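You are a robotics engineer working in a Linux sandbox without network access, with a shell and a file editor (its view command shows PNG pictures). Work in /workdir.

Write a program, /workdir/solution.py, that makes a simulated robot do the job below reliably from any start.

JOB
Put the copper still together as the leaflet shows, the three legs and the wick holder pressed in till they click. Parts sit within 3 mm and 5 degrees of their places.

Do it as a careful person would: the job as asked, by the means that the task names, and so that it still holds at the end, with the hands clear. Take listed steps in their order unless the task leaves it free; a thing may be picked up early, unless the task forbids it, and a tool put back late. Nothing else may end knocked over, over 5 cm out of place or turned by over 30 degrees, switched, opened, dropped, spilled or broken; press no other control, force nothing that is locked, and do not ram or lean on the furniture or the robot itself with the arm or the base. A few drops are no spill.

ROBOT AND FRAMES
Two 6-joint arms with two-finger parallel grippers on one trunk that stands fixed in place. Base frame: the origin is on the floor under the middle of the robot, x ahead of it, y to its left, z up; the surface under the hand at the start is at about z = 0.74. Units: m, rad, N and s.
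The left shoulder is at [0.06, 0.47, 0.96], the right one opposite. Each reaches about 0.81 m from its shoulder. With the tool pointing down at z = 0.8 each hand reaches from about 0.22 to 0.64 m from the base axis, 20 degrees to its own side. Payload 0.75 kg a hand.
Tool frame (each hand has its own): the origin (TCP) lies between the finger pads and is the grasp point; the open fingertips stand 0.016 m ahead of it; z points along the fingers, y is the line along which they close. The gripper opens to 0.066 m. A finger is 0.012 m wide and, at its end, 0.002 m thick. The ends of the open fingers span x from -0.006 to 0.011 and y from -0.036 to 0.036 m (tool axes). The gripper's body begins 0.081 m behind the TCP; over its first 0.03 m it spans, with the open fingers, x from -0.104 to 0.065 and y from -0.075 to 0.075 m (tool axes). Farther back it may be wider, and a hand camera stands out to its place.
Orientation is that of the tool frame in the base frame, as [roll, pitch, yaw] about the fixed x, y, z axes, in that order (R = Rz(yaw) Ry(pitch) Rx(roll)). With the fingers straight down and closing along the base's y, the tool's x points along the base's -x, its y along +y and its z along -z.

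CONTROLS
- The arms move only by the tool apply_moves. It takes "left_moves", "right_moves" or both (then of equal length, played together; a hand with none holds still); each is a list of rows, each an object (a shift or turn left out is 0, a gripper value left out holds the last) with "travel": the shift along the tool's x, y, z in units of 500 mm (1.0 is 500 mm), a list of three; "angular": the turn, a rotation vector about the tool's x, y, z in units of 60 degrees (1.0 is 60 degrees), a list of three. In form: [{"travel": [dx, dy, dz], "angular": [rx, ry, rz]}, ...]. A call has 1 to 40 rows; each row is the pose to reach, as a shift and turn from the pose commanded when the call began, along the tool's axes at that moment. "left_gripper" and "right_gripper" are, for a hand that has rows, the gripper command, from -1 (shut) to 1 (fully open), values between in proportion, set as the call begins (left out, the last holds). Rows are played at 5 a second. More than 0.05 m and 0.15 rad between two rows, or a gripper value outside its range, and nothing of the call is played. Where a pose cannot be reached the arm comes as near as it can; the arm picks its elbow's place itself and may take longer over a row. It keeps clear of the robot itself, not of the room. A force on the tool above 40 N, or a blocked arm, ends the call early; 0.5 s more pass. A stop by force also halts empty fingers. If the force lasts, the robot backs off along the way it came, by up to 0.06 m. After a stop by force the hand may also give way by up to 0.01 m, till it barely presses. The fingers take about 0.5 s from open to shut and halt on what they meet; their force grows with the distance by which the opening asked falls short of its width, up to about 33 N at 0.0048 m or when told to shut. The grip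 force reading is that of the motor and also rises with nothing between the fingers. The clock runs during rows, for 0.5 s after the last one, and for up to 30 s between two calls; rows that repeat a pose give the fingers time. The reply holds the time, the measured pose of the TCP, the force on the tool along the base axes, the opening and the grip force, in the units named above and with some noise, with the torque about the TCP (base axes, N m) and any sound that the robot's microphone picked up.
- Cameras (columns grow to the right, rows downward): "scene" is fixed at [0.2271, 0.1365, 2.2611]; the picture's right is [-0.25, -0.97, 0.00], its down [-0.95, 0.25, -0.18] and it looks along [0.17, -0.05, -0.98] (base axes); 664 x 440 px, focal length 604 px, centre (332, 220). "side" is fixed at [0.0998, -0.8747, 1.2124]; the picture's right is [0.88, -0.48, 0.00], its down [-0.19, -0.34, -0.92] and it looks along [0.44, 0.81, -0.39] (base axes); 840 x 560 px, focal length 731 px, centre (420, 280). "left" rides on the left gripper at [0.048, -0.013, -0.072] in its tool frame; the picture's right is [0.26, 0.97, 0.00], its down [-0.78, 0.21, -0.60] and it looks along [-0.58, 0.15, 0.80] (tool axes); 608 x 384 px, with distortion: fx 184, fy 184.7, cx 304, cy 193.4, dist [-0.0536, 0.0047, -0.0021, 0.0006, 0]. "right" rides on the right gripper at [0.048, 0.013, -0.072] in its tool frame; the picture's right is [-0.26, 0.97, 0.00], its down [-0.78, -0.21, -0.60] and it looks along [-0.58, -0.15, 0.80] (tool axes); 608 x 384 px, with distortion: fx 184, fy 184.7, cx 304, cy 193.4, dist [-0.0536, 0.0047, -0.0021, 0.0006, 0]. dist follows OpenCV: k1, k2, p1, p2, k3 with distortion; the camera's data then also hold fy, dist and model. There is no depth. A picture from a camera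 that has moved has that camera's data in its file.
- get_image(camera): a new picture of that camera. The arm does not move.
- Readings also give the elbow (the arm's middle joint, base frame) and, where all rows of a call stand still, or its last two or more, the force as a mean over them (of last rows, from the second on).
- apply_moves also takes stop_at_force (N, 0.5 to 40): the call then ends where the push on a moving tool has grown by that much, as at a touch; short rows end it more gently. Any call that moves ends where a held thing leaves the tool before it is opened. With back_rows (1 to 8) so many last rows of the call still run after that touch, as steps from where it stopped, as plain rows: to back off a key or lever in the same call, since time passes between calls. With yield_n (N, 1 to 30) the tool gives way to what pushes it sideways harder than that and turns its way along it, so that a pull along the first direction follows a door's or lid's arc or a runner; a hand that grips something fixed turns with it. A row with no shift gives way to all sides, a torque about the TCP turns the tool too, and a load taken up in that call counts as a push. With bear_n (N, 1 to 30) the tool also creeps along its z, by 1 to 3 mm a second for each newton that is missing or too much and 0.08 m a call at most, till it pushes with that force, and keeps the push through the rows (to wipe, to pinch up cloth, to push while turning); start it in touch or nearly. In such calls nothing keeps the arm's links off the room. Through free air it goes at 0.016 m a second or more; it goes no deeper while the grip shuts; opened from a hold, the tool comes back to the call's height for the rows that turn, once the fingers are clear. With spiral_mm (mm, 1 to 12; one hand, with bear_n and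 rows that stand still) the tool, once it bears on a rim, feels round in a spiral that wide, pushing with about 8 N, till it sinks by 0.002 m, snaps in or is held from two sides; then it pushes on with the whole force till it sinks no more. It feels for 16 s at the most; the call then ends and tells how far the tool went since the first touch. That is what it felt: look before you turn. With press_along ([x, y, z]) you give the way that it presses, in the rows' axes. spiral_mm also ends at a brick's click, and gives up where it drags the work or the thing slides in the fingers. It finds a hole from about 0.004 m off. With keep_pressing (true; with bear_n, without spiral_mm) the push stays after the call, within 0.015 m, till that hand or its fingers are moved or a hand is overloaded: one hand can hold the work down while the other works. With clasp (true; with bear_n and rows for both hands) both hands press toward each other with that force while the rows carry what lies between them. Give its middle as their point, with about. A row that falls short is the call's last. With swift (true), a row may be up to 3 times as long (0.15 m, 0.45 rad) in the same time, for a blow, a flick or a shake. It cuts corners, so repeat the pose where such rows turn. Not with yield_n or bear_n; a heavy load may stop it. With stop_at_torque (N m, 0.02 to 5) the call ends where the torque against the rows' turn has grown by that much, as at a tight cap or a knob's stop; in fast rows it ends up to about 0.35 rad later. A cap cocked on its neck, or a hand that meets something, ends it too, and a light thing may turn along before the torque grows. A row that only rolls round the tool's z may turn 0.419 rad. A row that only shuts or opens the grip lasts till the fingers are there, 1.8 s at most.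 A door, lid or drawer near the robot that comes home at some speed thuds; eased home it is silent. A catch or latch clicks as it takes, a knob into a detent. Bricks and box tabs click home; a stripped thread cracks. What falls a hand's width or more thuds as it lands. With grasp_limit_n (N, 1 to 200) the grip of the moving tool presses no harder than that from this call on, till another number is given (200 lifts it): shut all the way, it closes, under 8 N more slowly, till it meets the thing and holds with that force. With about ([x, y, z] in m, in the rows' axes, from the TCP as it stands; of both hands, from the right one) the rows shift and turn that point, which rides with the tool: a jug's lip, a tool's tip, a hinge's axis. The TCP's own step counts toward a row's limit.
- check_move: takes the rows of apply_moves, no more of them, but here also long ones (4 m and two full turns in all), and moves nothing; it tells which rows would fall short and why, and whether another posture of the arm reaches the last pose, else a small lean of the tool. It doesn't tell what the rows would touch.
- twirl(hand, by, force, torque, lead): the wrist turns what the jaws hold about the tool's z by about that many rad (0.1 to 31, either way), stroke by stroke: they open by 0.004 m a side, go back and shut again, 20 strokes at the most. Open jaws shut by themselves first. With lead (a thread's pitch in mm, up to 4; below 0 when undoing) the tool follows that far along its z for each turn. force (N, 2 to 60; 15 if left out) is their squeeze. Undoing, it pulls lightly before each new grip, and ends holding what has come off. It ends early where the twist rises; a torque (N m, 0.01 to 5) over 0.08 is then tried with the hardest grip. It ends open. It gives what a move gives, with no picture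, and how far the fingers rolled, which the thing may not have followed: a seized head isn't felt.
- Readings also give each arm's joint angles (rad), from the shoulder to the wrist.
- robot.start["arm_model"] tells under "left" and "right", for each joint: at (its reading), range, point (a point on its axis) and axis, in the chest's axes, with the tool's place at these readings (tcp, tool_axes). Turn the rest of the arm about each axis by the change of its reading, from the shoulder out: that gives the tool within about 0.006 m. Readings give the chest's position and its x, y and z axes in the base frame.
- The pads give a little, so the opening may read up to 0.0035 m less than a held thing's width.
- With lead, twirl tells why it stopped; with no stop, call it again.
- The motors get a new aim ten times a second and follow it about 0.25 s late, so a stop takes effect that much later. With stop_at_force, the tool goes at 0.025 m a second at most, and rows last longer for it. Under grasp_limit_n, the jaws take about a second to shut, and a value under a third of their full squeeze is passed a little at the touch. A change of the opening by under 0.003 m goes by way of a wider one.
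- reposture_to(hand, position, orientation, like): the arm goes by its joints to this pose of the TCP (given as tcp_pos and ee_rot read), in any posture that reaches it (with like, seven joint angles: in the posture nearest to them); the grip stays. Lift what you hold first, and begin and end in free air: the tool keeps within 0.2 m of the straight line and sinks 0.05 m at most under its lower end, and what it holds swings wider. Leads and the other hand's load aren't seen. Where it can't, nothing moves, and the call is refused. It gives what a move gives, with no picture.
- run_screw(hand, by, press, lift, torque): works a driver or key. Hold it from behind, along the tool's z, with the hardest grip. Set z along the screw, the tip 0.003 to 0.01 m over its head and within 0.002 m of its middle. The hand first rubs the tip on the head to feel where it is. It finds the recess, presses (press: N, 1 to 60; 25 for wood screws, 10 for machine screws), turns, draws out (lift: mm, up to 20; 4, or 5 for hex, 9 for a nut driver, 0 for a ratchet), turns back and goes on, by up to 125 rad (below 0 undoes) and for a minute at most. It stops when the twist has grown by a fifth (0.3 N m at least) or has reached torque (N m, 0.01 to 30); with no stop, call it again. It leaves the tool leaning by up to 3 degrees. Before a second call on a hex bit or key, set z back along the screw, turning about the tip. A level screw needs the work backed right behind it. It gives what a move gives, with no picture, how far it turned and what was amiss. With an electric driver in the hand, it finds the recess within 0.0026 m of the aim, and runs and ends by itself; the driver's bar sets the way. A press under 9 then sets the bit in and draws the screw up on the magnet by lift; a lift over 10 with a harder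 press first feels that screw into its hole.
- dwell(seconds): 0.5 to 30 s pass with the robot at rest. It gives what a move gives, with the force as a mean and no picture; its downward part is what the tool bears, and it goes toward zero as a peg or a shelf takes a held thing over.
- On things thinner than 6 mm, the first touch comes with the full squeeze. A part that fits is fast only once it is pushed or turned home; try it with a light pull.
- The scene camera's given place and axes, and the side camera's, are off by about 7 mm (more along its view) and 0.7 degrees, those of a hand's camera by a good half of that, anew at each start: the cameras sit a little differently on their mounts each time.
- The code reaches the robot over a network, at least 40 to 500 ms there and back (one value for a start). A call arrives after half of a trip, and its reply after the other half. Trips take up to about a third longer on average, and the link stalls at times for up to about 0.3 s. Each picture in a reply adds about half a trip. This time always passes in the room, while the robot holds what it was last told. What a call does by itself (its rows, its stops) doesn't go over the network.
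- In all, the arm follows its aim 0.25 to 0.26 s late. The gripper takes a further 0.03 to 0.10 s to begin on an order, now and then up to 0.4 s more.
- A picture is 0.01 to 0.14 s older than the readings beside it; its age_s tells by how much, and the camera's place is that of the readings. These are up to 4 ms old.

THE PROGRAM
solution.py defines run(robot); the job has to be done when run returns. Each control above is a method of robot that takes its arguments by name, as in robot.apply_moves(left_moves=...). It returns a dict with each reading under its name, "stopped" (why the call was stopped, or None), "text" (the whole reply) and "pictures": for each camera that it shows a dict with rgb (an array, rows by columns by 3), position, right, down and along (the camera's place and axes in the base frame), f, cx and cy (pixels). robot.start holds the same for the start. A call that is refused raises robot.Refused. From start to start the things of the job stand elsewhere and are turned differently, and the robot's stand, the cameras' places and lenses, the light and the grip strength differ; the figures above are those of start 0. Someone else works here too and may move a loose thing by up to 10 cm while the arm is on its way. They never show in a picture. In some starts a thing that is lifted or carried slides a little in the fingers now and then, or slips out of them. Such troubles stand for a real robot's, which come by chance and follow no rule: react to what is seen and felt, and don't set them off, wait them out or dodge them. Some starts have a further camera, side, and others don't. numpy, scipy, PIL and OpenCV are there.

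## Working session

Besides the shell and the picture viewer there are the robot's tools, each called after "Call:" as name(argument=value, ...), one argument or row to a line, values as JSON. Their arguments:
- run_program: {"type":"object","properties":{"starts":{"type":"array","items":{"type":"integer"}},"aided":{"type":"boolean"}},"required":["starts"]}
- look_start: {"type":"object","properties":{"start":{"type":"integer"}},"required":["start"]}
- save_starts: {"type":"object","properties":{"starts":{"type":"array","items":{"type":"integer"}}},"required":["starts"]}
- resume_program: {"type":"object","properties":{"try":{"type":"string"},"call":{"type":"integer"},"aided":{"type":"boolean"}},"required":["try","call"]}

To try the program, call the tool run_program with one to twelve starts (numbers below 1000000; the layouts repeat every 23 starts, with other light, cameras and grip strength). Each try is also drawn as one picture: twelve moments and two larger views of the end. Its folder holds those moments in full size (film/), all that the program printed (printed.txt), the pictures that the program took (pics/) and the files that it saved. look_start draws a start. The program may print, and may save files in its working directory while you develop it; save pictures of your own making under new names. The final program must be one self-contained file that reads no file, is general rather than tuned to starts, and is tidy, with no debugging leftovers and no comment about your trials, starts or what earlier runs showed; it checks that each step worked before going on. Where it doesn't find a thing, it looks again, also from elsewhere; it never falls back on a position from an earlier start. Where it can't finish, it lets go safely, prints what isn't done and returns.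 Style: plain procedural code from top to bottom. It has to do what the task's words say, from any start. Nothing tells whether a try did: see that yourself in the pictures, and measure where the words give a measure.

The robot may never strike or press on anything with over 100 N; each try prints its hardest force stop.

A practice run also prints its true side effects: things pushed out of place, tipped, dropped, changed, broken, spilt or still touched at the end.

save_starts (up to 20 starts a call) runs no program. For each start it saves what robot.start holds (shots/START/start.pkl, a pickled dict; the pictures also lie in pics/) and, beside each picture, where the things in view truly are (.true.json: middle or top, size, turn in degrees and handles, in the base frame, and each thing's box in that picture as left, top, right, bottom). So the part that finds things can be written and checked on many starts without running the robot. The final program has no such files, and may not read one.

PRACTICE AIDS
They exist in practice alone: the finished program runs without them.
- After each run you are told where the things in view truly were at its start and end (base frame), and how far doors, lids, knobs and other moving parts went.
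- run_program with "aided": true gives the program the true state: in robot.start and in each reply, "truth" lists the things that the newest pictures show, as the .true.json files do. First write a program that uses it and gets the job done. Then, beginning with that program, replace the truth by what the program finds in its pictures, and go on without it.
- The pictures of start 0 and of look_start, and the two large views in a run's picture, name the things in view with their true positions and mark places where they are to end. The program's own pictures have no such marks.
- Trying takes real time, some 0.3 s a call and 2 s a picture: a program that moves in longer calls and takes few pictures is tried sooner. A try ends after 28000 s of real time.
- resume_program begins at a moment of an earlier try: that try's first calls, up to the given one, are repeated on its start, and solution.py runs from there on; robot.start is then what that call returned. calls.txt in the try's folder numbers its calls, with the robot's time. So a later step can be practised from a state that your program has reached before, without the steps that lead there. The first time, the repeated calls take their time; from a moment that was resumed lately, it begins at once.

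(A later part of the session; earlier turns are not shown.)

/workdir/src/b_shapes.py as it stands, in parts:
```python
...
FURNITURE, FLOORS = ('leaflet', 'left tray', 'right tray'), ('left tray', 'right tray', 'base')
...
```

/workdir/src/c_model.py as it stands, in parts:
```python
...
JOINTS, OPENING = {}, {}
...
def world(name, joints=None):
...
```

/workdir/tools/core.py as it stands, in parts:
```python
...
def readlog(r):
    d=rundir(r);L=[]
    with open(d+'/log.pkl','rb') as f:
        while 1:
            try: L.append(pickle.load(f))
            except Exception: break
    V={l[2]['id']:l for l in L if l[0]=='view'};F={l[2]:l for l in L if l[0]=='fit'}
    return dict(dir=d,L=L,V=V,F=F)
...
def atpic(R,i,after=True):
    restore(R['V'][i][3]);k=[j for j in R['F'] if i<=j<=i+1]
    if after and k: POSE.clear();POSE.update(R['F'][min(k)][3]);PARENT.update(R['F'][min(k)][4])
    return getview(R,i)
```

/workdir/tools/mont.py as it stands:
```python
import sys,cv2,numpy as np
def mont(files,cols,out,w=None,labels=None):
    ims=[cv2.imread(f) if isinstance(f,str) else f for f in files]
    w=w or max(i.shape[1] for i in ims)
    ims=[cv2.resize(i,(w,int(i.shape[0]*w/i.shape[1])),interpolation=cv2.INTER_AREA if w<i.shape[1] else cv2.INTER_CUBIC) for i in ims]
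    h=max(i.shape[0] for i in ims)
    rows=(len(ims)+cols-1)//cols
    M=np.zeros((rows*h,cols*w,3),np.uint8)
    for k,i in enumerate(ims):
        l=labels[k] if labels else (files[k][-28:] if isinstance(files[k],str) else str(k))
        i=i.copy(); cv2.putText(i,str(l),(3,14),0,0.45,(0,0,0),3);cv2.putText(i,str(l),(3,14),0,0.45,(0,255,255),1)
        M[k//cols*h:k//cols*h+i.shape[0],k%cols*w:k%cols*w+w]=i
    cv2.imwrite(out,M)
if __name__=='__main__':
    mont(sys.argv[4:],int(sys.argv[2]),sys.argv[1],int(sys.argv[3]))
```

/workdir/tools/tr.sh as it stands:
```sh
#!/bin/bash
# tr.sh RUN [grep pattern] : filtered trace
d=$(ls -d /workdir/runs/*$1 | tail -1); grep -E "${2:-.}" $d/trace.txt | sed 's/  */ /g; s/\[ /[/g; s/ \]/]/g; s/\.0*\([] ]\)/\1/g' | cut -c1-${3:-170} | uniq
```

Call:
run_program(
  starts=[1,5,9,12,14,19,2,16],
  aided=true,
)

```text
start 1: the program ran to its end; ended at 1266 s after 702 calls; force stops 0; side effects: none; picture: runs/018_start1/film.png
truly, at the start (base frame, m): still base middle [0.409, 0.048, 0.827], turned -45.0 degrees; spirit burner middle [0.279, 0.301, 0.759], turned -145.0 degrees; pot ring middle [0.375, 0.412, 0.759], turned -90.0 degrees; copper pot middle [0.391, 0.258, 0.783], turned 157.0 degrees; herb grid middle [0.533, 0.409, 0.761], turned -169.0 degrees; herb column middle [0.52, 0.243, 0.771], turned 148.0 degrees; onion head middle [0.52, -0.206, 0.774], turned 103.0 degrees; catch bottle middle [0.575, -0.435, 0.77], turned -135.0 degrees; porcelain funnel middle [0.481, -0.375, 0.766], turned -34.0 degrees; cooler bracket middle [0.312, -0.163, 0.763], turned -85.0 degrees; cooling pot middle [0.384, -0.411, 0.779], turned 61.0 degrees; cooling coil middle [0.677, -0.335, 0.784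], turned 131.0 degrees; swan neck pipe middle [0.584, -0.256, 0.787], turned -92.0 degrees; thermometer middle [0.754, 0.358, 0.751], turned -80.0 degrees; wick holder middle [0.643, 0.294, 0.752], turned 89.0 degrees; stand leg middle [0.59, 0.445, 0.793], turned -90.0 degrees
truly, at the end (base frame, m): still base middle [0.409, 0.049, 0.827], turned -45.0 degrees; spirit burner middle [0.36, 0.093, 0.777], turned 170.0 degrees; pot ring middle [0.361, 0.092, 0.833], turned -165.0 degrees; copper pot middle [0.36, 0.091, 0.862], turned 142.0 degrees; herb grid middle [0.36, 0.092, 0.894], turned 145.0 degrees; herb column middle [0.36, 0.091, 0.91], turned 113.0 degrees; onion head middle [0.361, 0.092, 0.95], turned 158.0 degrees; catch bottle middle [0.463, -0.01, 0.788], turned -101.0 degrees; porcelain funnel middle [0.464, -0.009, 0.822], turned 10.0 degrees; cooler bracket middle [0.472, -0.001, 0.896], turned -45.0 degrees; cooling pot middle [0.463, -0.009, 0.884], turned 135.0 degrees; cooling coil middle [0.464, -0.009, 0.903], turned 165.0 degrees; swan neck pipe middle [0.412, 0.041, 0.973], turned -45.0 degrees; thermometer middle [0.82, 0.338, 0.751], turned -134.0 degrees; wick holder middle [0.36, 0.093, 0.802], turned -152.0 degrees; stand leg middle [0.371, 0.05, 0.796], turned -145.0 degrees
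Not in place: thermometer
calls 702 pics 320 cpu 355 wall 1734 mem 367

start 5: the program ran to its end; ended at 1319 s after 726 calls; force stops 0; side effects: none; picture: runs/018_start5/film.png
truly, at the start (base frame, m): still base middle [0.537, 0.096, 0.827], turned -87.0 degrees; spirit burner middle [0.544, 0.556, 0.762], turned 59.0 degrees; pot ring middle [0.375, 0.462, 0.759], turned -90.0 degrees; copper pot middle [0.502, 0.319, 0.783], turned -3.0 degrees; herb grid middle [0.729, 0.471, 0.753], turned -115.0 degrees; herb column middle [0.374, 0.192, 0.763], turned 10.0 degrees; onion head middle [0.386, 0.095, 0.766], turned 98.0 degrees; catch bottle middle [0.269, -0.273, 0.758], turned 94.0 degrees; porcelain funnel middle [0.441, -0.289, 0.766], turned 44.0 degrees; cooler bracket middle [0.362, -0.026, 0.755], turned -15.0 degrees; cooling pot middle [0.549, -0.376, 0.779], turned 136.0 degrees; cooling coil middle [0.409, -0.149, 0.792], turned 174.0 degrees; swan neck pipe middle [0.595, -0.205, 0.787], turned -90.0 degrees; thermometer middle [0.43, 0.302, 0.759], turned -92.0 degrees; wick holder middle [0.285, 0.208, 0.754], turned 114.0 degrees; stand leg middle [0.59, 0.495, 0.793], turned -90.0 degrees
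truly, at the end (base frame, m): still base middle [0.534, 0.098, 0.827], turned -87.0 degrees; spirit burner middle [0.526, 0.163, 0.777], turned 43.0 degrees; pot ring middle [0.527, 0.162, 0.833], turned -87.0 degrees; copper pot middle [0.528, 0.162, 0.862], turned -8.0 degrees; herb grid middle [0.528, 0.163, 0.894], turned -142.0 degrees; herb column middle [0.528, 0.163, 0.91], turned 34.0 degrees; onion head middle [0.529, 0.163, 0.95], turned 130.0 degrees; catch bottle middle [0.535, 0.018, 0.788], turned -98.0 degrees; porcelain funnel middle [0.535, 0.018, 0.822], turned 139.0 degrees; cooler bracket middle [0.549, 0.019, 0.896], turned -87.0 degrees; cooling pot middle [0.536, 0.018, 0.884], turned -130.0 degrees; cooling coil middle [0.536, 0.018, 0.903], turned -172.0 degrees; swan neck pipe middle [0.532, 0.09, 0.973], turned -87.0 degrees; thermometer middle [0.529, 0.163, 1.007], turned -129.0 degrees; wick holder middle [0.526, 0.163, 0.802], turned 138.0 degrees; stand leg middle [0.507, 0.123, 0.796], turned 173.0 degrees
calls 726 pics 317 cpu 344 wall 1732 mem 425

start 9: the program ran to its end; ended at 1311 s after 732 calls; force stops 0; side effects: none; picture: runs/018_start9/film.png
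truly, at the start (base frame, m): still base middle [0.545, 0.035, 0.827], turned -93.0 degrees; spirit burner middle [0.29, 0.323, 0.765], turned -85.0 degrees; pot ring middle [0.367, 0.418, 0.759], turned -90.0 degrees; copper pot middle [0.389, 0.135, 0.775], turned -31.0 degrees; herb grid middle [0.64, 0.39, 0.757], turned 179.0 degrees; herb column middle [0.517, 0.25, 0.771], turned 89.0 degrees; onion head middle [0.688, -0.261, 0.766], turned 40.0 degrees; catch bottle middle [0.278, -0.155, 0.77], turned -148.0 degrees; porcelain funnel middle [0.337, -0.35, 0.766], turned -5.0 degrees; cooler bracket middle [0.373, -0.003, 0.755], turned 140.0 degrees; cooling pot middle [0.454, -0.441, 0.779], turned -70.0 degrees; cooling coil middle [0.354, -0.188, 0.792], turned -41.0 degrees; swan neck pipe middle [0.595, -0.255, 0.787], turned -90.0 degrees; thermometer middle [0.427, 0.323, 0.759], turned -149.0 degrees; wick holder middle [0.503, 0.401, 0.762], turned -10.0 degrees; stand leg middle [0.581, 0.453, 0.793], turned -90.0 degrees
truly, at the end (base frame, m): still base middle [0.545, 0.036, 0.827], turned -93.0 degrees; spirit burner middle [0.545, 0.1, 0.777], turned 140.0 degrees; pot ring middle [0.545, 0.1, 0.833], turned 147.0 degrees; copper pot middle [0.545, 0.1, 0.862], turned -25.0 degrees; herb grid middle [0.546, 0.1, 0.894], turned 163.0 degrees; herb column middle [0.546, 0.1, 0.91], turned 66.0 degrees; onion head middle [0.546, 0.1, 0.95], turned 6.0 degrees; catch bottle middle [0.536, -0.044, 0.788], turned -83.0 degrees; porcelain funnel middle [0.537, -0.043, 0.822], turned 153.0 degrees; cooler bracket middle [0.55, -0.045, 0.896], turned -93.0 degrees; cooling pot middle [0.537, -0.044, 0.884], turned -81.0 degrees; cooling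 coil middle [0.538, -0.045, 0.903], turned -23.0 degrees; swan neck pipe middle [0.542, 0.027, 0.973], turned -94.0 degrees; thermometer middle [0.547, 0.099, 1.007], turned -83.0 degrees; wick holder middle [0.545, 0.1, 0.802], turned -43.0 degrees; stand leg middle [0.52, 0.064, 0.796], turned -123.0 degrees
calls 732 pics 340 cpu 303 wall 1759 mem 450

start 12: the program ran to its end; ended at 1393 s after 692 calls; force stops 0; side effects: none; picture: runs/018_start12/film.png
truly, at the start (base frame, m): still base middle [0.457, -0.006, 0.827], turned 42.0 degrees; spirit burner middle [0.493, 0.425, 0.767], turned 71.0 degrees; pot ring middle [0.375, 0.362, 0.759], turned -90.0 degrees; copper pot middle [0.32, 0.216, 0.783], turned -67.0 degrees; herb grid middle [0.753, 0.388, 0.753], turned 60.0 degrees; herb column middle [0.532, 0.199, 0.771], turned 8.0 degrees; onion head middle [0.325, -0.396, 0.774], turned -94.0 degrees; catch bottle middle [0.656, -0.248, 0.77], turned 135.0 degrees; porcelain funnel middle [0.534, -0.482, 0.758], turned -113.0 degrees; cooler bracket middle [0.315, -0.255, 0.766], turned 82.0 degrees; cooling pot middle [0.448, -0.457, 0.779], turned 173.0 degrees; cooling coil middle [0.518, -0.266, 0.792], turned -93.0 degrees; swan neck pipe middle [0.595, -0.305, 0.787], turned -90.0 degrees; thermometer middle [0.689, 0.283, 0.751], turned -163.0 degrees; wick holder middle [0.644, 0.196, 0.751], turned -35.0 degrees; stand leg middle [0.59, 0.395, 0.793], turned -90.0 degrees
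truly, at the end (base frame, m): still base middle [0.457, -0.006, 0.827], turned 42.0 degrees; spirit burner middle [0.411, -0.053, 0.777], turned 4.0 degrees; pot ring middle [0.412, -0.052, 0.833], turned -78.0 degrees; copper pot middle [0.413, -0.053, 0.862], turned -94.0 degrees; herb grid middle [0.413, -0.053, 0.894], turned 12.0 degrees; herb column middle [0.413, -0.053, 0.91], turned -11.0 degrees; onion head middle [0.413, -0.052, 0.95], turned -62.0 degrees; catch bottle middle [0.519, 0.044, 0.788], turned -153.0 degrees; porcelain funnel middle [0.519, 0.045, 0.822], turned -141.0 degrees; cooler bracket middle [0.511, 0.054, 0.896], turned 42.0 degrees; cooling pot middle [0.519, 0.045, 0.884], turned -6.0 degrees; cooling coil middle [0.52, 0.045, 0.903], turned -121.0 degrees; swan neck pipe middle [0.467, -0.004, 0.973], turned 42.0 degrees; thermometer middle [0.413, -0.052, 1.007], turned 149.0 degrees; wick holder middle [0.411, -0.053, 0.802], turned -129.0 degrees; stand leg middle [0.454, -0.043, 0.796], turned -98.0 degrees
calls 692 pics 292 cpu 400 wall 1871 mem 383

start 14: the program ran to its end; ended at 1507 s after 787 calls; force stops 0; side effects: still pipe is still touched; picture: runs/018_start14/film.png
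truly, at the start (base frame, m): still base middle [0.527, -0.003, 0.827], turned 115.0 degrees; spirit burner middle [0.435, 0.199, 0.767], turned 160.0 degrees; pot ring middle [0.355, 0.36, 0.759], turned -90.0 degrees; copper pot middle [0.335, 0.036, 0.775], turned 162.0 degrees; herb grid middle [0.673, 0.291, 0.753], turned 80.0 degrees; herb column middle [0.317, 0.228, 0.771], turned 76.0 degrees; onion head middle [0.468, -0.238, 0.774], turned 126.0 degrees; catch bottle middle [0.326, -0.477, 0.758], turned 3.0 degrees; porcelain funnel middle [0.369, -0.058, 0.758], turned 91.0 degrees; cooler bracket middle [0.311, -0.208, 0.764], turned 87.0 degrees; cooling pot middle [0.497, -0.458, 0.779], turned 50.0 degrees; cooling coil middle [0.748, -0.259, 0.784], turned 176.0 degrees; swan neck pipe middle [0.595, -0.305, 0.787], turned -90.0 degrees; thermometer middle [0.705, 0.367, 0.751], turned 2.0 degrees; wick holder middle [0.613, 0.334, 0.754], turned -126.0 degrees; stand leg middle [0.57, 0.393, 0.793], turned -90.0 degrees
truly, at the end (base frame, m): still base middle [0.525, -0.002, 0.827], turned 115.0 degrees; spirit burner middle [0.556, -0.059, 0.777], turned -145.0 degrees; pot ring middle [0.555, -0.059, 0.833], turned -5.0 degrees; copper pot middle [0.554, -0.058, 0.862], turned 147.0 degrees; herb grid middle [0.554, -0.058, 0.894], turned 104.0 degrees; herb column middle [0.555, -0.058, 0.91], turned 169.0 degrees; onion head middle [0.555, -0.058, 0.95], turned 111.0 degrees; catch bottle middle [0.495, 0.073, 0.788], turned -4.0 degrees; porcelain funnel middle [0.494, 0.073, 0.822], turned 44.0 degrees; cooler bracket middle [0.483, 0.067, 0.896], turned 114.0 degrees; cooling pot middle [0.495, 0.072, 0.884], turned -115.0 degrees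; cooling coil middle [0.496, 0.072, 0.903], turned -148.0 degrees; swan neck pipe middle [0.255, -0.351, 1.069], turned -140.0 degrees; thermometer middle [0.705, 0.367, 0.751], turned 2.0 degrees; wick holder middle [0.556, -0.059, 0.802], turned 46.0 degrees; stand leg middle [0.56, -0.015, 0.796], turned -69.0 degrees
Not in place: pipe, thermometer
calls 787 pics 346 cpu 533 wall 2156 mem 421

start 19: the program ran to its end; ended at 1151 s after 697 calls; force stops 0; side effects: still pipe is still touched; picture: runs/018_start19/film.png
truly, at the start (base frame, m): still base middle [0.534, 0.035, 0.827], turned -96.0 degrees; spirit burner middle [0.512, 0.477, 0.767], turned 43.0 degrees; pot ring middle [0.383, 0.43, 0.759], turned -93.0 degrees; copper pot middle [0.31, 0.302, 0.783], turned 164.0 degrees; herb grid middle [0.472, 0.277, 0.761], turned 44.0 degrees; herb column middle [0.395, 0.144, 0.763], turned -81.0 degrees; onion head middle [0.319, 0.052, 0.766], turned -65.0 degrees; catch bottle middle [0.659, -0.192, 0.77], turned 14.0 degrees; porcelain funnel middle [0.38, -0.297, 0.766], turned 153.0 degrees; cooler bracket middle [0.37, -0.071, 0.755], turned -57.0 degrees; cooling pot middle [0.508, -0.276, 0.787], turned -173.0 degrees; cooling coil middle [0.327, -0.396, 0.789], turned -41.0 degrees; swan neck pipe middle [0.595, -0.255, 0.787], turned -90.0 degrees; thermometer middle [0.573, 0.226, 0.752], turned -176.0 degrees; wick holder middle [0.676, 0.331, 0.754], turned 167.0 degrees; stand leg middle [0.599, 0.45, 0.793], turned -93.0 degrees
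truly, at the end (base frame, m): still base middle [0.533, 0.036, 0.827], turned -95.0 degrees; spirit burner middle [0.536, 0.101, 0.777], turned 8.0 degrees; pot ring middle [0.535, 0.1, 0.833], turned -95.0 degrees; copper pot middle [0.534, 0.1, 0.862], turned 169.0 degrees; herb grid middle [0.534, 0.1, 0.894], turned 49.0 degrees; herb column middle [0.534, 0.1, 0.91], turned -57.0 degrees; onion head middle [0.534, 0.1, 0.95], turned -40.0 degrees; catch bottle middle [0.522, -0.043, 0.788], turned 35.0 degrees; porcelain funnel middle [0.523, -0.043, 0.822], turned 138.0 degrees; cooler bracket middle [0.535, -0.045, 0.896], turned -96.0 degrees; cooling pot middle [0.523, -0.044, 0.884], turned -167.0 degrees; cooling coil middle [0.523, -0.044, 0.903], turned 63.0 degrees; swan neck pipe middle [0.254, -0.362, 1.07], turned -143.0 degrees; thermometer middle [0.573, 0.226, 0.752], turned -176.0 degrees; wick holder middle [0.536, 0.101, 0.802], turned 91.0 degrees; stand leg middle [0.51, 0.065, 0.796], turned -136.0 degrees
Not in place: pipe, thermometer
calls 697 pics 334 cpu 412 wall 1866 mem 419

start 2: the program ran to its end; ended at 970 s after 499 calls; force stops 1, the hardest at 40 N; side effects: still bracket is still touched; picture: runs/018_start2/film.png
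truly, at the start (base frame, m): still base middle [0.547, 0.089, 0.827], turned -77.0 degrees; spirit burner middle [0.693, 0.371, 0.759], turned -41.0 degrees; pot ring middle [0.375, 0.462, 0.759], turned -90.0 degrees; copper pot middle [0.325, 0.33, 0.783], turned -78.0 degrees; herb grid middle [0.398, 0.223, 0.753], turned 95.0 degrees; herb column middle [0.344, 0.126, 0.763], turned 15.0 degrees; onion head middle [0.502, -0.131, 0.774], turned -89.0 degrees; catch bottle middle [0.693, -0.181, 0.77], turned 160.0 degrees; porcelain funnel middle [0.416, -0.372, 0.758], turned 67.0 degrees; cooler bracket middle [0.356, -0.064, 0.76], turned 29.0 degrees; cooling pot middle [0.509, -0.361, 0.779], turned 74.0 degrees; cooling coil middle [0.339, -0.287, 0.792], turned -109.0 degrees; swan neck pipe middle [0.583, -0.218, 0.787], turned -89.0 degrees; thermometer middle [0.399, 0.557, 0.751], turned 34.0 degrees; wick holder middle [0.555, 0.451, 0.762], turned -6.0 degrees; stand leg middle [0.59, 0.495, 0.793], turned -90.0 degrees
truly, at the end (base frame, m): still base middle [0.547, 0.089, 0.827], turned -78.0 degrees; spirit burner middle [0.529, 0.152, 0.777], turned -59.0 degrees; pot ring middle [0.529, 0.151, 0.833], turned -78.0 degrees; copper pot middle [0.53, 0.15, 0.862], turned -88.0 degrees; herb grid middle [0.531, 0.15, 0.894], turned 86.0 degrees; herb column middle [0.531, 0.15, 0.91], turned 26.0 degrees; onion head middle [0.531, 0.15, 0.95], turned -58.0 degrees; catch bottle middle [0.561, 0.01, 0.788], turned 142.0 degrees; porcelain funnel middle [0.562, 0.01, 0.822], turned 22.0 degrees; cooler bracket middle [0.574, 0.014, 0.924], turned -77.0 degrees; cooling pot middle [0.509, -0.361, 0.779], turned 74.0 degrees; cooling coil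 middle [0.339, -0.287, 0.792], turned -109.0 degrees; swan neck pipe middle [0.583, -0.218, 0.787], turned -89.0 degrees; thermometer middle [0.399, 0.557, 0.751], turned 34.0 degrees; wick holder middle [0.529, 0.152, 0.802], turned -35.0 degrees; stand leg middle [0.516, 0.109, 0.796], turned 169.0 degrees
Not in place: bracket, cooling pot, coil, pipe, thermometer
calls 499 pics 233 cpu 296 wall 1460 mem 363

start 16: the program ran to its end; ended at 669 s after 231 calls; force stops 0; side effects: still leg2 on the floor; picture: runs/018_start16/film.png
truly, at the start (base frame, m): still base middle [0.568, 0.015, 0.827], turned -92.0 degrees; spirit burner middle [0.782, 0.31, 0.759], turned -76.0 degrees; pot ring middle [0.425, 0.362, 0.759], turned -90.0 degrees; copper pot middle [0.485, 0.226, 0.783], turned 116.0 degrees; herb grid middle [0.399, 0.122, 0.753], turned 179.0 degrees; herb column middle [0.36, 0.022, 0.763], turned -106.0 degrees; onion head middle [0.618, -0.481, 0.766], turned 121.0 degrees; catch bottle middle [0.397, -0.426, 0.778], turned -91.0 degrees; porcelain funnel middle [0.325, -0.282, 0.758], turned 83.0 degrees; cooler bracket middle [0.419, -0.201, 0.763], turned 168.0 degrees; cooling pot middle [0.497, -0.471, 0.779], turned -110.0 degrees; cooling coil middle [0.52, -0.187, 0.792], turned -35.0 degrees; swan neck pipe middle [0.635, -0.3, 0.787], turned -89.0 degrees; thermometer middle [0.676, 0.165, 0.751], turned 85.0 degrees; wick holder middle [0.649, 0.458, 0.754], turned -138.0 degrees; stand leg middle [0.64, 0.395, 0.793], turned -90.0 degrees
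truly, at the end (base frame, m): still base middle [0.567, 0.015, 0.827], turned -92.0 degrees; spirit burner middle [0.565, 0.079, 0.777], turned -49.0 degrees; pot ring middle [0.425, 0.362, 0.759], turned -90.0 degrees; copper pot middle [0.485, 0.226, 0.783], turned 116.0 degrees; herb grid middle [0.399, 0.122, 0.753], turned 179.0 degrees; herb column middle [0.36, 0.022, 0.763], turned -106.0 degrees; onion head middle [0.618, -0.481, 0.766], turned 121.0 degrees; catch bottle middle [0.397, -0.426, 0.778], turned -91.0 degrees; porcelain funnel middle [0.325, -0.282, 0.758], turned 83.0 degrees; cooler bracket middle [0.419, -0.201, 0.763], turned 168.0 degrees; cooling pot middle [0.497, -0.471, 0.779], turned -110.0 degrees; cooling coil middle [0.52, -0.187, 0.792], turned -35.0 degrees; swan neck pipe middle [0.635, -0.3, 0.787], turned -89.0 degrees; thermometer middle [0.676, 0.165, 0.751], turned 85.0 degrees; wick holder middle [0.565, 0.08, 0.802], turned -151.0 degrees; stand leg middle [0.64, 0.395, 0.793], turned -90.0 degrees
Not in place: first leg, second leg, third leg, ring, pot, grid, column, onion head, bottle, funnel, bracket, cooling pot, coil, pipe, thermometer
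calls 231 pics 103 cpu 259 wall 1004 mem 395
```

```bash
cd /workdir; cp -r src src_v18; ls runs/018_start1 | grep -v '^v[0-9]'; echo == 1; tools/tr.sh 018_start1 "." 150 | sed -n '/STEP therm/,$p' | head -70
```

```text
calls.txt
film
film.png
log.pkl
pics
printed.txt
solution.py
trace.txt
== 1
[684 p313 1178s] STEP thermometer
[684 p313 1178s] plan thermometer left -2.59 False
[687 p314 1195s] wider thermometer 0.07 0.1 1.03
[687 p314 1195s] pick thermometer 0.07 [26.1 0.6 34.4 -2.7 -7.9 4.1]
[687 p314 1195s] review thermometer 2
[689 p315 1202s] wider thermometer 0.09 0.13 1.24
[691 p316 1206s] wider thermometer 0.05 0.06 0.24
[694 p317 1223s] examine thermometer 5.54 [816.2 333.8 763.5] 1
[699 p320 1237s] recognise thermometer 34 0.62
[699 p320 1237s] STEP thermometer
[699 p320 1237s] plan thermometer left -inf False
[699 p320 1237s] STEP thermometer
[699 p320 1237s] plan thermometer left -inf False
[699 p320 1237s] STEP thermometer
[699 p320 1237s] plan thermometer left -inf False
[699 p320 1237s] STEP thermometer
[699 p320 1237s] plan thermometer left -inf False
[699 p320 1237s] STEP thermometer
[699 p320 1237s] plan thermometer left -inf False
[699 p320 1237s] STEP thermometer
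[699 p320 1237s] plan thermometer left -inf False
[699 p320 1237s] STEP thermometer
[699 p320 1237s] plan thermometer left -inf False
[699 p320 1237s] STEP thermometer
[699 p320 1237s] plan thermometer left -inf False
[699 p320 1237s] STEP thermometer
[699 p320 1237s] plan thermometer left -inf False
[699 p320 1237s] STEP thermometer
[699 p320 1237s] plan thermometer left -inf False
[699 p320 1237s] STEP thermometer
[699 p320 1237s] plan thermometer left -inf False
[700 p320 1260s] REPLY ["left hand out of reach, approached as far as the arm can: row 40 (row 40: the arm can't take that pose from this posture; sho
```

```bash
cd /workdir; echo == 16; tools/tr.sh 018_start16 "STEP|plan|examine|review|REPLY|PLACED|lifted|shut|recog|wider" 150 | sed -n '/STEP/,$p' | head -70
```

```text
== 16
[34 p16 107s] STEP burner
[34 p16 107s] plan burner left -inf False
[34 p16 107s] plan first leg left -8.55 [0 0 100 29 -11.3 74]
[45 p20 154s] shut 14.5 33.2
[47 p21 156s] lifted 14.5 0.71 [0.1 0.3 0.2 15.7 6.3 -5.1]
[52 p22 172s] REPLY ['heard: thud, thud']
[54 p23 174s] wider first leg 0.07 0.08 0.67
[54 p23 174s] review first leg 2
[57 p24 187s] wider first leg 0.14 0.35 4.76
[57 p24 187s] STEP burner
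[57 p24 187s] plan burner left -11.08 False
[66 p27 219s] shut 46.7 32.8
[68 p28 222s] lifted 46.7 0.6 [0.4 0.1 -0.2 -0.4 -19.3 0.5]
[84 p36 245s] PLACED burner 0.74 -0.35 0.33 [-64.3 -4.1 16.5] [-64.3 -4.1 16.5]
[84 p36 245s] STEP wick holder
[84 p36 245s] plan wick holder left -3.63 False
[92 p39 268s] wider wick holder 0.49 0.51 0.87
[96 p40 274s] shut 22.3 32.6
[98 p41 276s] lifted 22.3 0.53 [0.2 0 -0.4 -2.9 -7.1 1.4]
[102 p43 290s] wider wick holder 0.43 0.43 0.09
[116 p51 304s] REPLY ['heard: snap']
[123 p55 311s] PLACED wick holder 0.27 0.34 1.08 [-64.5 -4.9 46.8] [-0.2 -0.2 30.3]
[123 p55 311s] STEP first leg
[123 p55 311s] plan first leg left -1.29 False
[126 p56 326s] wider first leg 0.08 0.29 4.48
[126 p56 326s] review first leg 2
[129 p57 339s] wider first leg 0.09 0.29 4.95
[131 p58 344s] wider first leg 0.04 0.09 1.94
[134 p59 354s] examine first leg 1.58 [845 621.6 786.9] 1
[134 p59 354s] recognise first leg -99 0
[134 p59 354s] examine first leg 0 [832.4 682.9 816.8] 1
[134 p59 354s] recognise first leg -99 0
[199 p89 562s] examine first leg 0.38 [849.6 525.8 785.5] 1
[199 p89 562s] recognise first leg -99 0
[199 p89 562s] examine first leg 0.21 [875.9 601.2 743.9] 1
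[199 p89 562s] recognise first leg -99 0
```

```bash
cd /workdir; export OPENBLAS_NUM_THREADS=1; tools/tr.sh 018_start16 "." 190 | sed -n '/lifted 14.5/,/STEP burner/p' | head -30; cat tools/v.py tools/v2.py; python3 tools/v.py 018_start16 21 22 23 24
```

```text
[47 p21 156s] lifted 14.5 0.71 [0.1 0.3 0.2 15.7 6.3 -5.1]
[50 p22 169s] down [4.1 2.2 14.3 3.7 -11.8 -0] [1 11.9 22.7 -2.3 -7.9 4.4] [2.2, -5.8, 2]
[52 p22 172s] REPLY ['heard: thud, thud']
[54 p23 174s] wider first leg 0.07 0.08 0.67
[54 p23 174s] review first leg 2
[57 p24 187s] wider first leg 0.14 0.35 4.76
[57 p24 187s] STEP burner
# v.py RUN[:name[:size_mm]] pics...  (a-b ranges; negative = before fit)
from core import *
a=sys.argv[1].split(':');R=readlog(a[0]);ims=[];lab=[]
ids=[j for x in sys.argv[2:] for j in (range(int(x.split('-')[0]),int(x.split('-')[1])+1) if '-' in x[1:] else [int(x)])]
for i in ids:
    v=atpic(R,abs(i),i>0);lab.append(f"{i} {v['eye'][0]}")
    ims.append(drawn(v) if len(a)<2 else drawn(v,scale=400,box=(centre(a[1]),float(a[2] if len(a)>2 else 130)*MM)))
mont(ims,(3 if len(ims)>4 else 2) if len(a)<2 else 4,'v/a.png',608 if len(a)<2 else 400,lab)
# v2.py RUN name size_mm px pics... : plain crops (no overlay) centred on a thing
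from core import *
R=readlog(sys.argv[1]);ims=[];lab=[]
for i in map(int,sys.argv[5:]):
    v=atpic(R,abs(i));lab.append(f"{i} {v['eye'][0]}");n=sys.argv[2]
    ims.append(drawn(v,names=None if i>0 else ['nothing'],scale=int(sys.argv[4]),box=(centre(n),float(sys.argv[3])*MM)))
mont(ims,max(1,1300//int(sys.argv[4])),'v/a.png',int(sys.argv[4]),lab)
```

View /workdir/v/a.png

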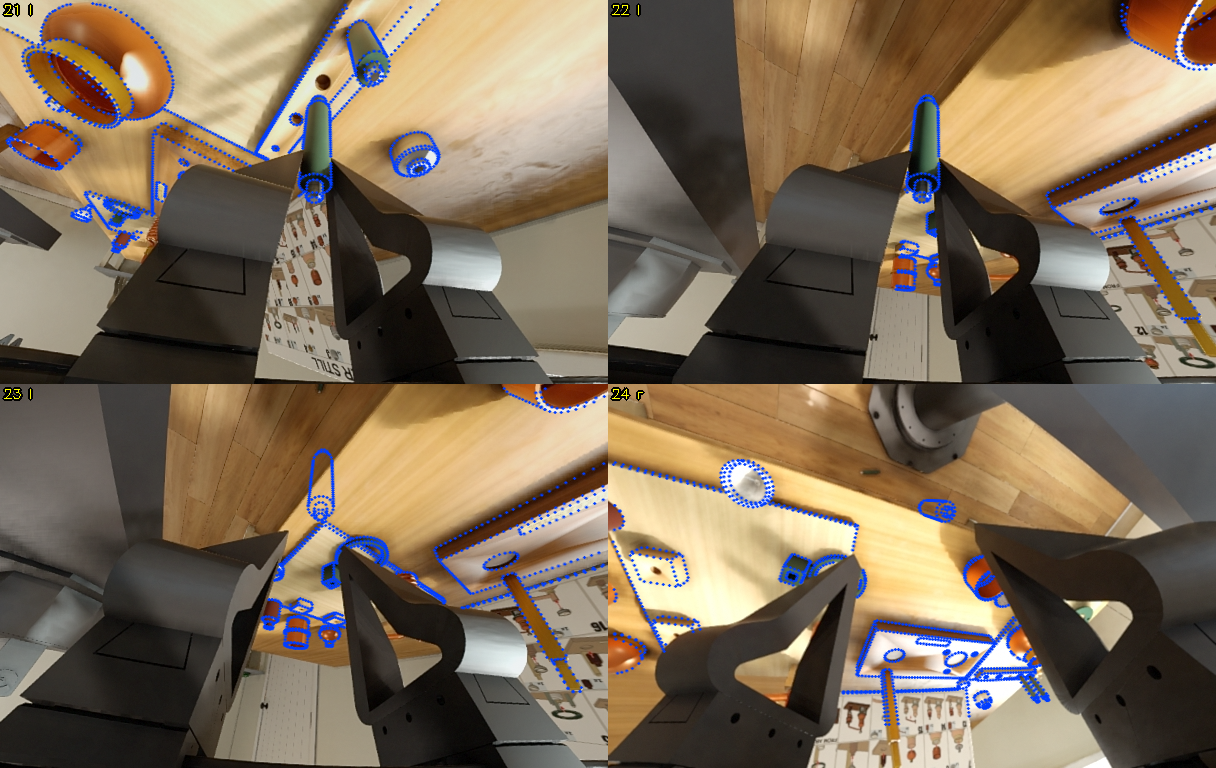

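```bash
cd /workdir/tools; export OPENBLAS_NUM_THREADS=1; cat > /tmp/a.py <<'E'
import sys;sys.path[:0]=['/workdir/tools']
from core import *
R=readlog('018_start16');atpic(R,22)
print(world('left'),world('first leg')[:3,3],JOINTS)
for l in R['L']:
    if l[0]=='call' and 47<=l[1]<=53: print(l[1],l[2],len(l[3].get('left_moves',[])),l[4]['left_tcp_pos'],l[4]['left_wrist_force'],l[4]['left_joint angles'],l[4]['stopped'],l[4]['clock'])
    if l[0]=='follow' and 47<=l[1]<=53: print('  f',l[2],'q0',l[3]*1000,'lead',l[4]*1000,'goal-q0',(l[5][-1]-l[3])*1000,'got',(l[6]-l[3])*1000)
print([(n,world(n)[:3,3].round(3)) for n in FLOORS])
E
python3 /tmp/a.py
```

```text
[[-0.31  0.94  0.13  0.29]
 [ 0.9   0.34 -0.27 -0.11]
 [-0.3   0.03 -0.95  0.83]
 [ 0.    0.    0.    1.  ]] [ 0.29 -0.11  0.75] {'left': array([-1.21,  0.93,  0.89,  0.05,  1.03,  0.02]), 'right': array([-0.61, -0.62,  2.06,  0.02,  1.39, -0.01])}
48 apply_moves 28 [0.292, -0.1094, 0.8269] [-5.7, 15.1, -0.6] [1.204, 0.929, 0.0, 0.89, -0.054, 1.031, -0.021] None 166.6
  f left q0 [-191.28  903.93  786.15 -256.04 1311.67 1097.09] lead [ -0.71 -21.27 -10.42   4.12   6.9   -4.1 ] goal-q0 [-1013.3     15.84    99.69   290.42  -279.83 -1074.92] got [-1013.52    26.78   100.96   309.71  -280.26 -1075.87]
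50 apply_moves 3 [0.2921, -0.1149, 0.825] [2.2, -5.8, 2.0] [1.203, 0.93, 0.0, 0.901, -0.033, 0.99, -0.026] None 168.7
  f left q0 [-1205.04   931.79   885.31    53.63  1033.57    19.54] lead [ 0.24 21.68  1.8   0.04 -2.16  1.68] goal-q0 [  2.05   0.44  26.93 -20.48 -46.01   6.59] got [  3.14   1.3    9.53 -21.18 -41.85   5.37]
51 apply_moves 3 [0.2927, -0.1154, 0.8258] [-3.1, 8.6, -2.0] [1.201, 0.93, 0.0, 0.899, -0.035, 0.99, -0.021] None 170.0
  f left q0 [-1201.9    933.09   894.84    32.46   991.72    24.91] lead [ 1.04 11.89 22.7  -2.3  -7.86  4.44] goal-q0 [0. 0. 0. 0. 0. 0.] got [ 0.14  0.77 -3.83  1.72  1.22 -5.54]
52 apply_moves 2 [0.2924, -0.1162, 0.8261] [2.6, -6.4, 0.5] [1.201, 0.93, 0.0, 0.899, -0.031, 0.986, -0.021] None 171.8
53 apply_moves 8 [0.2923, -0.1177, 0.8726] [-0.7, 2.3, -5.3] [1.204, 0.89, 0.0, 0.817, -0.037, 1.107, -0.01] None 174.1
  f left q0 [-1201.89   934.18   889.94    31.32   990.83    18.82] lead [-0.01 -1.08  4.9   1.14  0.89  6.09] goal-q0 [ -1.31 -46.04 -64.16  -0.27 110.21   0.03] got [ -2.36 -40.54 -79.72   2.74 120.52  -7.76]
[('left tray', array([0.52, 0.31, 0.74])), ('right tray', array([ 0.51, -0.3 ,  0.74])), ('base', array([0.57, 0.01, 0.74]))]
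```

```bash
cd /workdir; for s in 1 5 9 12 14 19 2; do echo "== $s: $(grep -c wider runs/018_start$s/trace.txt)"; grep wider runs/018_start$s/trace.txt | awk '{n=NF; a=$(n-2); b=$(n-1); c=$n; if (b>0.33 && b>a+0.05 && c>0) print}' | sed 's/^\[[0-9]* //; s/ [0-9]*s\] wider//' | tr '\n' ';' | cut -c1-900; echo; done
```

```text
== 1: 13

== 5: 17
p78 second leg 0.33 0.59 14.97;p113 third leg 0.4 0.54 7.13;p115 third leg 0.29 0.54 14.53;

== 9: 12
p279 bracket 0.19 0.66 32.19;p322 coil 0.33 0.39 0.65;

== 12: 11
p57 burner 0.26 0.51 16.8;p59 burner 0.33 0.55 15.45;

== 14: 25
p63 burner 0.35 0.51 11.5;p65 burner 0.34 0.49 12.1;p97 second leg 0.29 0.46 6.9;p175 column 0.16 0.54 36.46;p281 bracket 0.27 0.65 20.34;p288 bracket 0.38 0.68 27.42;p326 coil 0.4 0.46 2.06;p346 right tray 0.05 0.78 18.3;

== 19: 29
p286 cooling pot 0.45 0.57 13.29;p298 coil 0.28 0.37 0.68;

== 2: 10
p41 burner 0.43 0.54 10.25;p201 bracket 0.27 0.65 36.2;
```

```bash
cd /workdir; echo == 19; tools/tr.sh 018_start19 "." 170 | sed -n '/STEP pipe/,$p' | head -60
```

```text
== 19
[624 p292 1002s] STEP pipe
[624 p292 1002s] plan pipe right -3.09 False
[627 p293 1010s] pick pipe 0.69 [28.5 -0 44.8 -2.9 4.3 -6.1]
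[629 p294 1012s] pick pipe 0.71 [12 -0.4 19.3 3.3 3.8 2.7]
[631 p295 1014s] pick pipe 0.65 [0.2 0.5 -0.6 -0.5 2.6 6.7]
[633 p295 1016s] shut 11 24.8
[635 p296 1019s] lifted 11 0.68 [0.5 -0 0.8 -13.9 0.2 -1.7]
[640 p298 1036s] wider coil 0.28 0.37 0.68
[640 p298 1036s] wider pipe 0.54 0.54 0.08
[640 p298 1036s] check 0.54 0.37 0.62 [-2.7 -0.9 28.9 4.8 -3.5 0.6]
[643 p300 1043s] check 0.54 0.35 0.63 [0.9 -0.3 16.6 5.7 3.6 -1.3]
[644 p300 1045s] down [-0.6 1.2 14.1 8.2 8.9 -2] [-1.2 29 -6.5 6.4 5.3 -5.2] [1.0, 2.1, 2.4]
[646 p302 1045s] wider coil 0.32 0.31 0.86
[646 p302 1045s] check 0.5 0.32 0.6 [-0.4 1.4 14.1 8.3 5.7 -4]
[647 p302 1048s] push 5 [-4.9, -4.4, 1.6] [0.5 28.5 5.2 2.7 8.4 1.2]
[649 p304 1048s] wider coil 0.25 0.26 -0.65
[649 p304 1048s] check 0.53 0.25 0.6 [0.5 -0 4.5 -1.8 0.1 -5.2]
[652 p306 1052s] wider coil 0.31 0.31 -0.58
[652 p306 1052s] check 0.53 0.31 0.6 [-0 -0.2 5.7 -1.8 3.2 -0.5]
[653 p306 1055s] down [-1.3 1.1 3.8 15.9 9.1 3.3] [-0.2 18.6 -5.9 4.4 13.7 2.4] [8.3, 10.0, 7.5]
[655 p308 1055s] wider coil 0.25 0.26 0.17
[655 p308 1055s] check 0.53 0.25 0.6 [-0.9 1.1 3.7 15.4 4.3 0.4]
[656 p308 1059s] push 5 [-7.4, -7.5, 4] [-1.1 42.8 2.4 9.3 15.3 -4.1]
[658 p310 1059s] wider coil 0.25 0.29 0.27
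[658 p310 1059s] check 0.52 0.25 0.62 [0.1 0.2 3.6 15.2 6.4 -0.6]
[661 p312 1063s] wider coil 0.31 0.33 -0.68
[661 p312 1063s] check 0.55 0.31 0.63 [-0.1 0.1 5.4 12.9 -1 -0.3]
[662 p312 1068s] down [-2.5 1.2 3.3 11.8 9.8 5.3] [-3.2 23.8 11 3.6 4.1 1.6] [2.2, 3.4, 10.1]
[664 p314 1068s] wider coil 0.26 0.29 1.02
[664 p314 1068s] check 0.52 0.26 0.61 [-1.2 1.2 3.3 13.5 6.6 6.9]
[667 p316 1071s] wider coil 0.34 0.33 -0.37
[667 p316 1071s] check 0.54 0.34 0.6 [-0.5 0.3 5.7 2.3 2.8 1.4]
[668 p316 1074s] down [-0.9 0.9 3.5 8.2 5.3 0.5] [0.1 25.5 10.9 1.1 -3.1 2.6] [-7.4, -7.4, 1.5]
[670 p318 1074s] wider coil 0.27 0.28 0.2
[670 p318 1074s] check 0.52 0.27 0.61 [-1 1.4 3.4 10.5 5.4 1.1]
[671 p318 1078s] push 5 [-8.4, -8.5, 3.6] [0.2 34.1 20.4 1.5 4 0.1]
[673 p320 1078s] wider coil 0.29 0.3 0.53
[673 p320 1078s] check 0.52 0.29 0.58 [-0.7 1.1 3.2 7.5 7.4 1]
[676 p322 1082s] wider coil 0.32 0.35 1.06
[676 p322 1082s] check 0.53 0.32 0.58 [0.2 0 4.8 -0.6 -3.3 5.4]
[677 p322 1085s] down [-0.1 0.9 3.2 3.9 2.3 0.2] [2.8 -22.6 21.1 -2.8 -15.1 6] [12.9, 13.9, 2.7]
[679 p324 1085s] wider coil 0.27 0.3 0.49
[679 p324 1085s] check 0.52 0.27 0.59 [0.2 0.1 3.5 6.1 3.9 1.9]
[680 p324 1088s] push 5 [-5.0, -5.3, 2.3] [-0.1 36.7 15.9 4.2 4.1 -0.5]
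[682 p326 1088s] wider coil 0.27 0.31 0.49
[682 p326 1088s] check 0.52 0.27 0.58 [0.8 -0.2 3 9 5.5 2.3]
[685 p328 1092s] wider coil 0.34 0.35 0.93
[685 p328 1092s] check 0.53 0.34 0.6 [0.2 0.8 5.9 5.9 -2.2 -0.1]
[686 p328 1095s] down [-0.4 -0.2 2.8 3.8 4.2 1.4] [-2.7 -17.3 5.8 2.8 -3.7 1.2] [11.3, 15.1, 3]
[688 p330 1095s] wider coil 0.27 0.3 0.05
[688 p330 1095s] check 0.52 0.27 0.6 [0.1 1 3.1 7.7 6.5 2.4]
[689 p330 1098s] push 5 [-4.9, -3.6, 5] [0.7 41.1 7.4 0.5 9.3 0.9]
[691 p332 1098s] wider coil 0.27 0.3 -0.33
[691 p332 1098s] check 0.52 0.27 0.58 [1 0.5 2.8 9 5.9 2.9]
[694 p334 1101s] wider coil 0.3 0.31 0.28
[694 p334 1101s] check 0.54 0.3 0.59 [0.4 0.6 4.8 6 0.2 2.9]
[695 p334 1104s] no room to place
[695 p334 1104s] STEP pipe
[695 p334 1104s] plan pipe left -inf False
[695 p334 1104s] no room to place
```

```bash
cd /workdir; export OPENBLAS_NUM_THREADS=1; tools/tr.sh 018_start19 "." 170 | sed -n '/STEP coil/,/STEP pipe/p' | head -40;  python3 tools/v.py 018_start19:coil:150 289 290 291 292 297 298 303 304
```

```text
[575 p269 941s] STEP coil
[575 p269 941s] plan coil right -2.41 False
[578 p270 951s] pick coil 0.54 [13.3 -5.2 53.9 18.4 -0.9 -1.5]
[580 p271 953s] pick coil 0.51 [5 2.7 24.7 -2 -2.2 -2.1]
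[582 p272 955s] pick coil 0.49 [0.8 2.1 -0.3 -10.4 2.5 0.7]
[584 p273 956s] pick coil 0.49 [-0.8 -0.6 0 2.6 2.7 -3]
[586 p273 959s] shut 17.7 25.6
[588 p274 961s] lifted 17.7 0.48 [-0.4 -0.1 0.4 10.2 4 -6.4]
[592 p276 969s] check 0.47 0.55 0.56 [0.6 1.2 77.5 9.5 2.8 -0]
[595 p278 972s] check 0.48 0.56 0.56 [-1.9 -1 64.9 -0.6 5.2 0]
[598 p280 974s] check 0.47 0.57 0.55 [1.3 1.3 68.3 3.6 -0.6 0]
[601 p282 976s] check 0.48 0.56 0.56 [-0 -0.3 69.5 -2.1 -0.1 0]
[602 p282 978s] down [0.3 -0.4 62.6 -1.4 -1.7 0] [-0 -16 4.4 0.7 -1.1 -0.7] [10.2, 8.9, 0.3]
[603 p282 980s] down [1.1 -0.3 61.1 -3.3 -2.6 0] [-1.1 -15.3 20.4 1.1 -15.5 -5.7] [7.5, 7.2, 3.2]
[605 p284 980s] check 0.46 0.58 0.56 [1 0.1 61 -0.8 -1.4 -0]
[606 p284 982s] push 5 [-5.8, -5.2, -1.4] [-1.5 16.3 8 -0.3 0 -4.7]
[608 p286 982s] wider cooling pot 0.45 0.57 13.29
[608 p286 982s] check 0.43 0.57 0.57 [-0.2 2.1 46.6 30.4 15.8 0]
[611 p288 985s] check 0.43 0.59 0.55 [0.4 0.3 46.8 5.1 1.6 0]
[612 p288 987s] down [0.9 -1.6 38.8 -4.1 -3 -0] [-0.9 -23.1 16.7 1.4 -8.4 -4.3] [9.4, 9.9, 0.7]
[613 p288 989s] down [0.6 -0.9 29.5 -4.2 1.6 -0] [-1.4 15.3 11.6 5.3 -6.1 -5.2] [2.4, 2.5, 2.5]
[614 p288 990s] down [0.5 -1.1 18 -2 1.6 0] [-2.8 16.7 11 5.1 -4.1 -2.5] [-4.3, -3.4, -0.8]
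[615 p288 992s] down [0.7 -1.5 8.7 -1.1 1.9 -0] [-2.8 15.1 21.3 7.5 -13.6 -7] [0.1, 1.2, 2]
[616 p288 993s] down [0.6 -1.1 3.5 -2.2 -0.5 0] [-1.8 -23.1 13.6 3.4 -7.9 -2.5] [11.4, 9.0, -1.1]
[617 p288 994s] down [1.3 -2.8 -0.2 -12.1 -3.3 -0] [-2.2 17 6 6.3 7.4 -4.9] [-0.6, -0.5, 5.3]
[619 p290 994s] wider cooling pot 0.5 0.54 9.21
[619 p290 994s] check 0.4 0.5 0.58 [0.3 -1.3 -0.2 -9.3 8.1 0]
[624 p292 1002s] check 0.48 0.6 0.53 [2.7 2 -0.7 16.5 -15.6 0]
[624 p292 1002s] PLACED coil 3.35 -0.72 1.3 [77.9 -5.3 118.2] [-2.4 2.4 13.7]
[624 p292 1002s] STEP pipe
```

View /workdir/v/a.png

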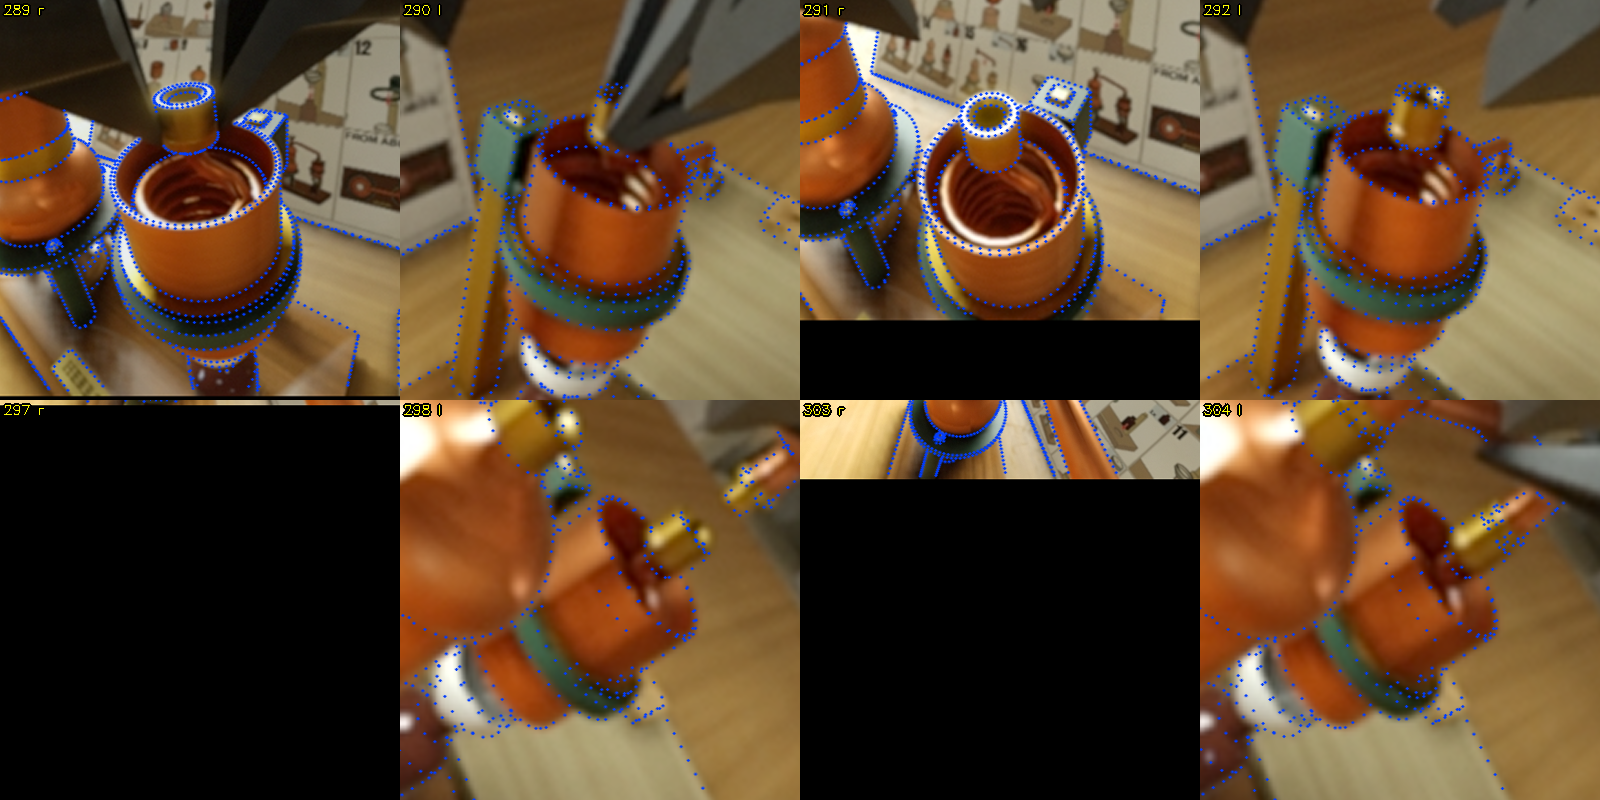

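```bash
cd /workdir; echo == 14; tools/tr.sh 018_start14 "." 150 | sed -n '/STEP pipe/,$p' | grep -v "no room" | head -50
```

```text
== 14
[770 p340 1417s] STEP pipe
[770 p340 1417s] plan pipe right -59.14 [-50 -86.6 0 33.2 1.2 74.8]
[773 p341 1440s] pick pipe 0.84 [14.1 -0.6 50.5 4.2 4 -15.7]
[775 p342 1443s] pick pipe 0.81 [5.5 0.1 22.4 4.8 -3.4 3.5]
[777 p343 1444s] pick pipe 0.75 [0.4 -0.8 -1.4 4.3 1.4 4.6]
[779 p343 1447s] shut 10.9 26.6
[781 p344 1449s] lifted 10.9 0.77 [-0.2 -0 -0.7 19.8 -30.9 1.1]
[781 p344 1449s] review right tray 1
[783 p345 1458s] wider right tray 0.07 0.33 8.19
[785 p346 1463s] wider right tray 0.05 0.78 18.3
[785 p346 1463s] STEP pipe
[785 p346 1463s] plan pipe left -inf False
[785 p346 1463s] STEP pipe
[785 p346 1463s] plan pipe left -inf False
[785 p346 1463s] STEP pipe
[785 p346 1463s] plan pipe left -inf False
[785 p346 1463s] STEP pipe
[785 p346 1463s] plan pipe left -inf False
[785 p346 1463s] STEP pipe
[785 p346 1463s] plan pipe left -inf False
[785 p346 1463s] STEP pipe
[785 p346 1463s] plan pipe left -inf False
[785 p346 1463s] STEP pipe
[785 p346 1463s] plan pipe left -inf False
[785 p346 1463s] STEP pipe
[785 p346 1463s] plan pipe left -inf False
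[785 p346 1463s] STEP pipe
[785 p346 1463s] plan pipe left -inf False
[785 p346 1463s] STEP pipe
[785 p346 1463s] plan pipe left -inf False
[785 p346 1463s] STEP pipe
[785 p346 1463s] plan pipe left -inf False
```

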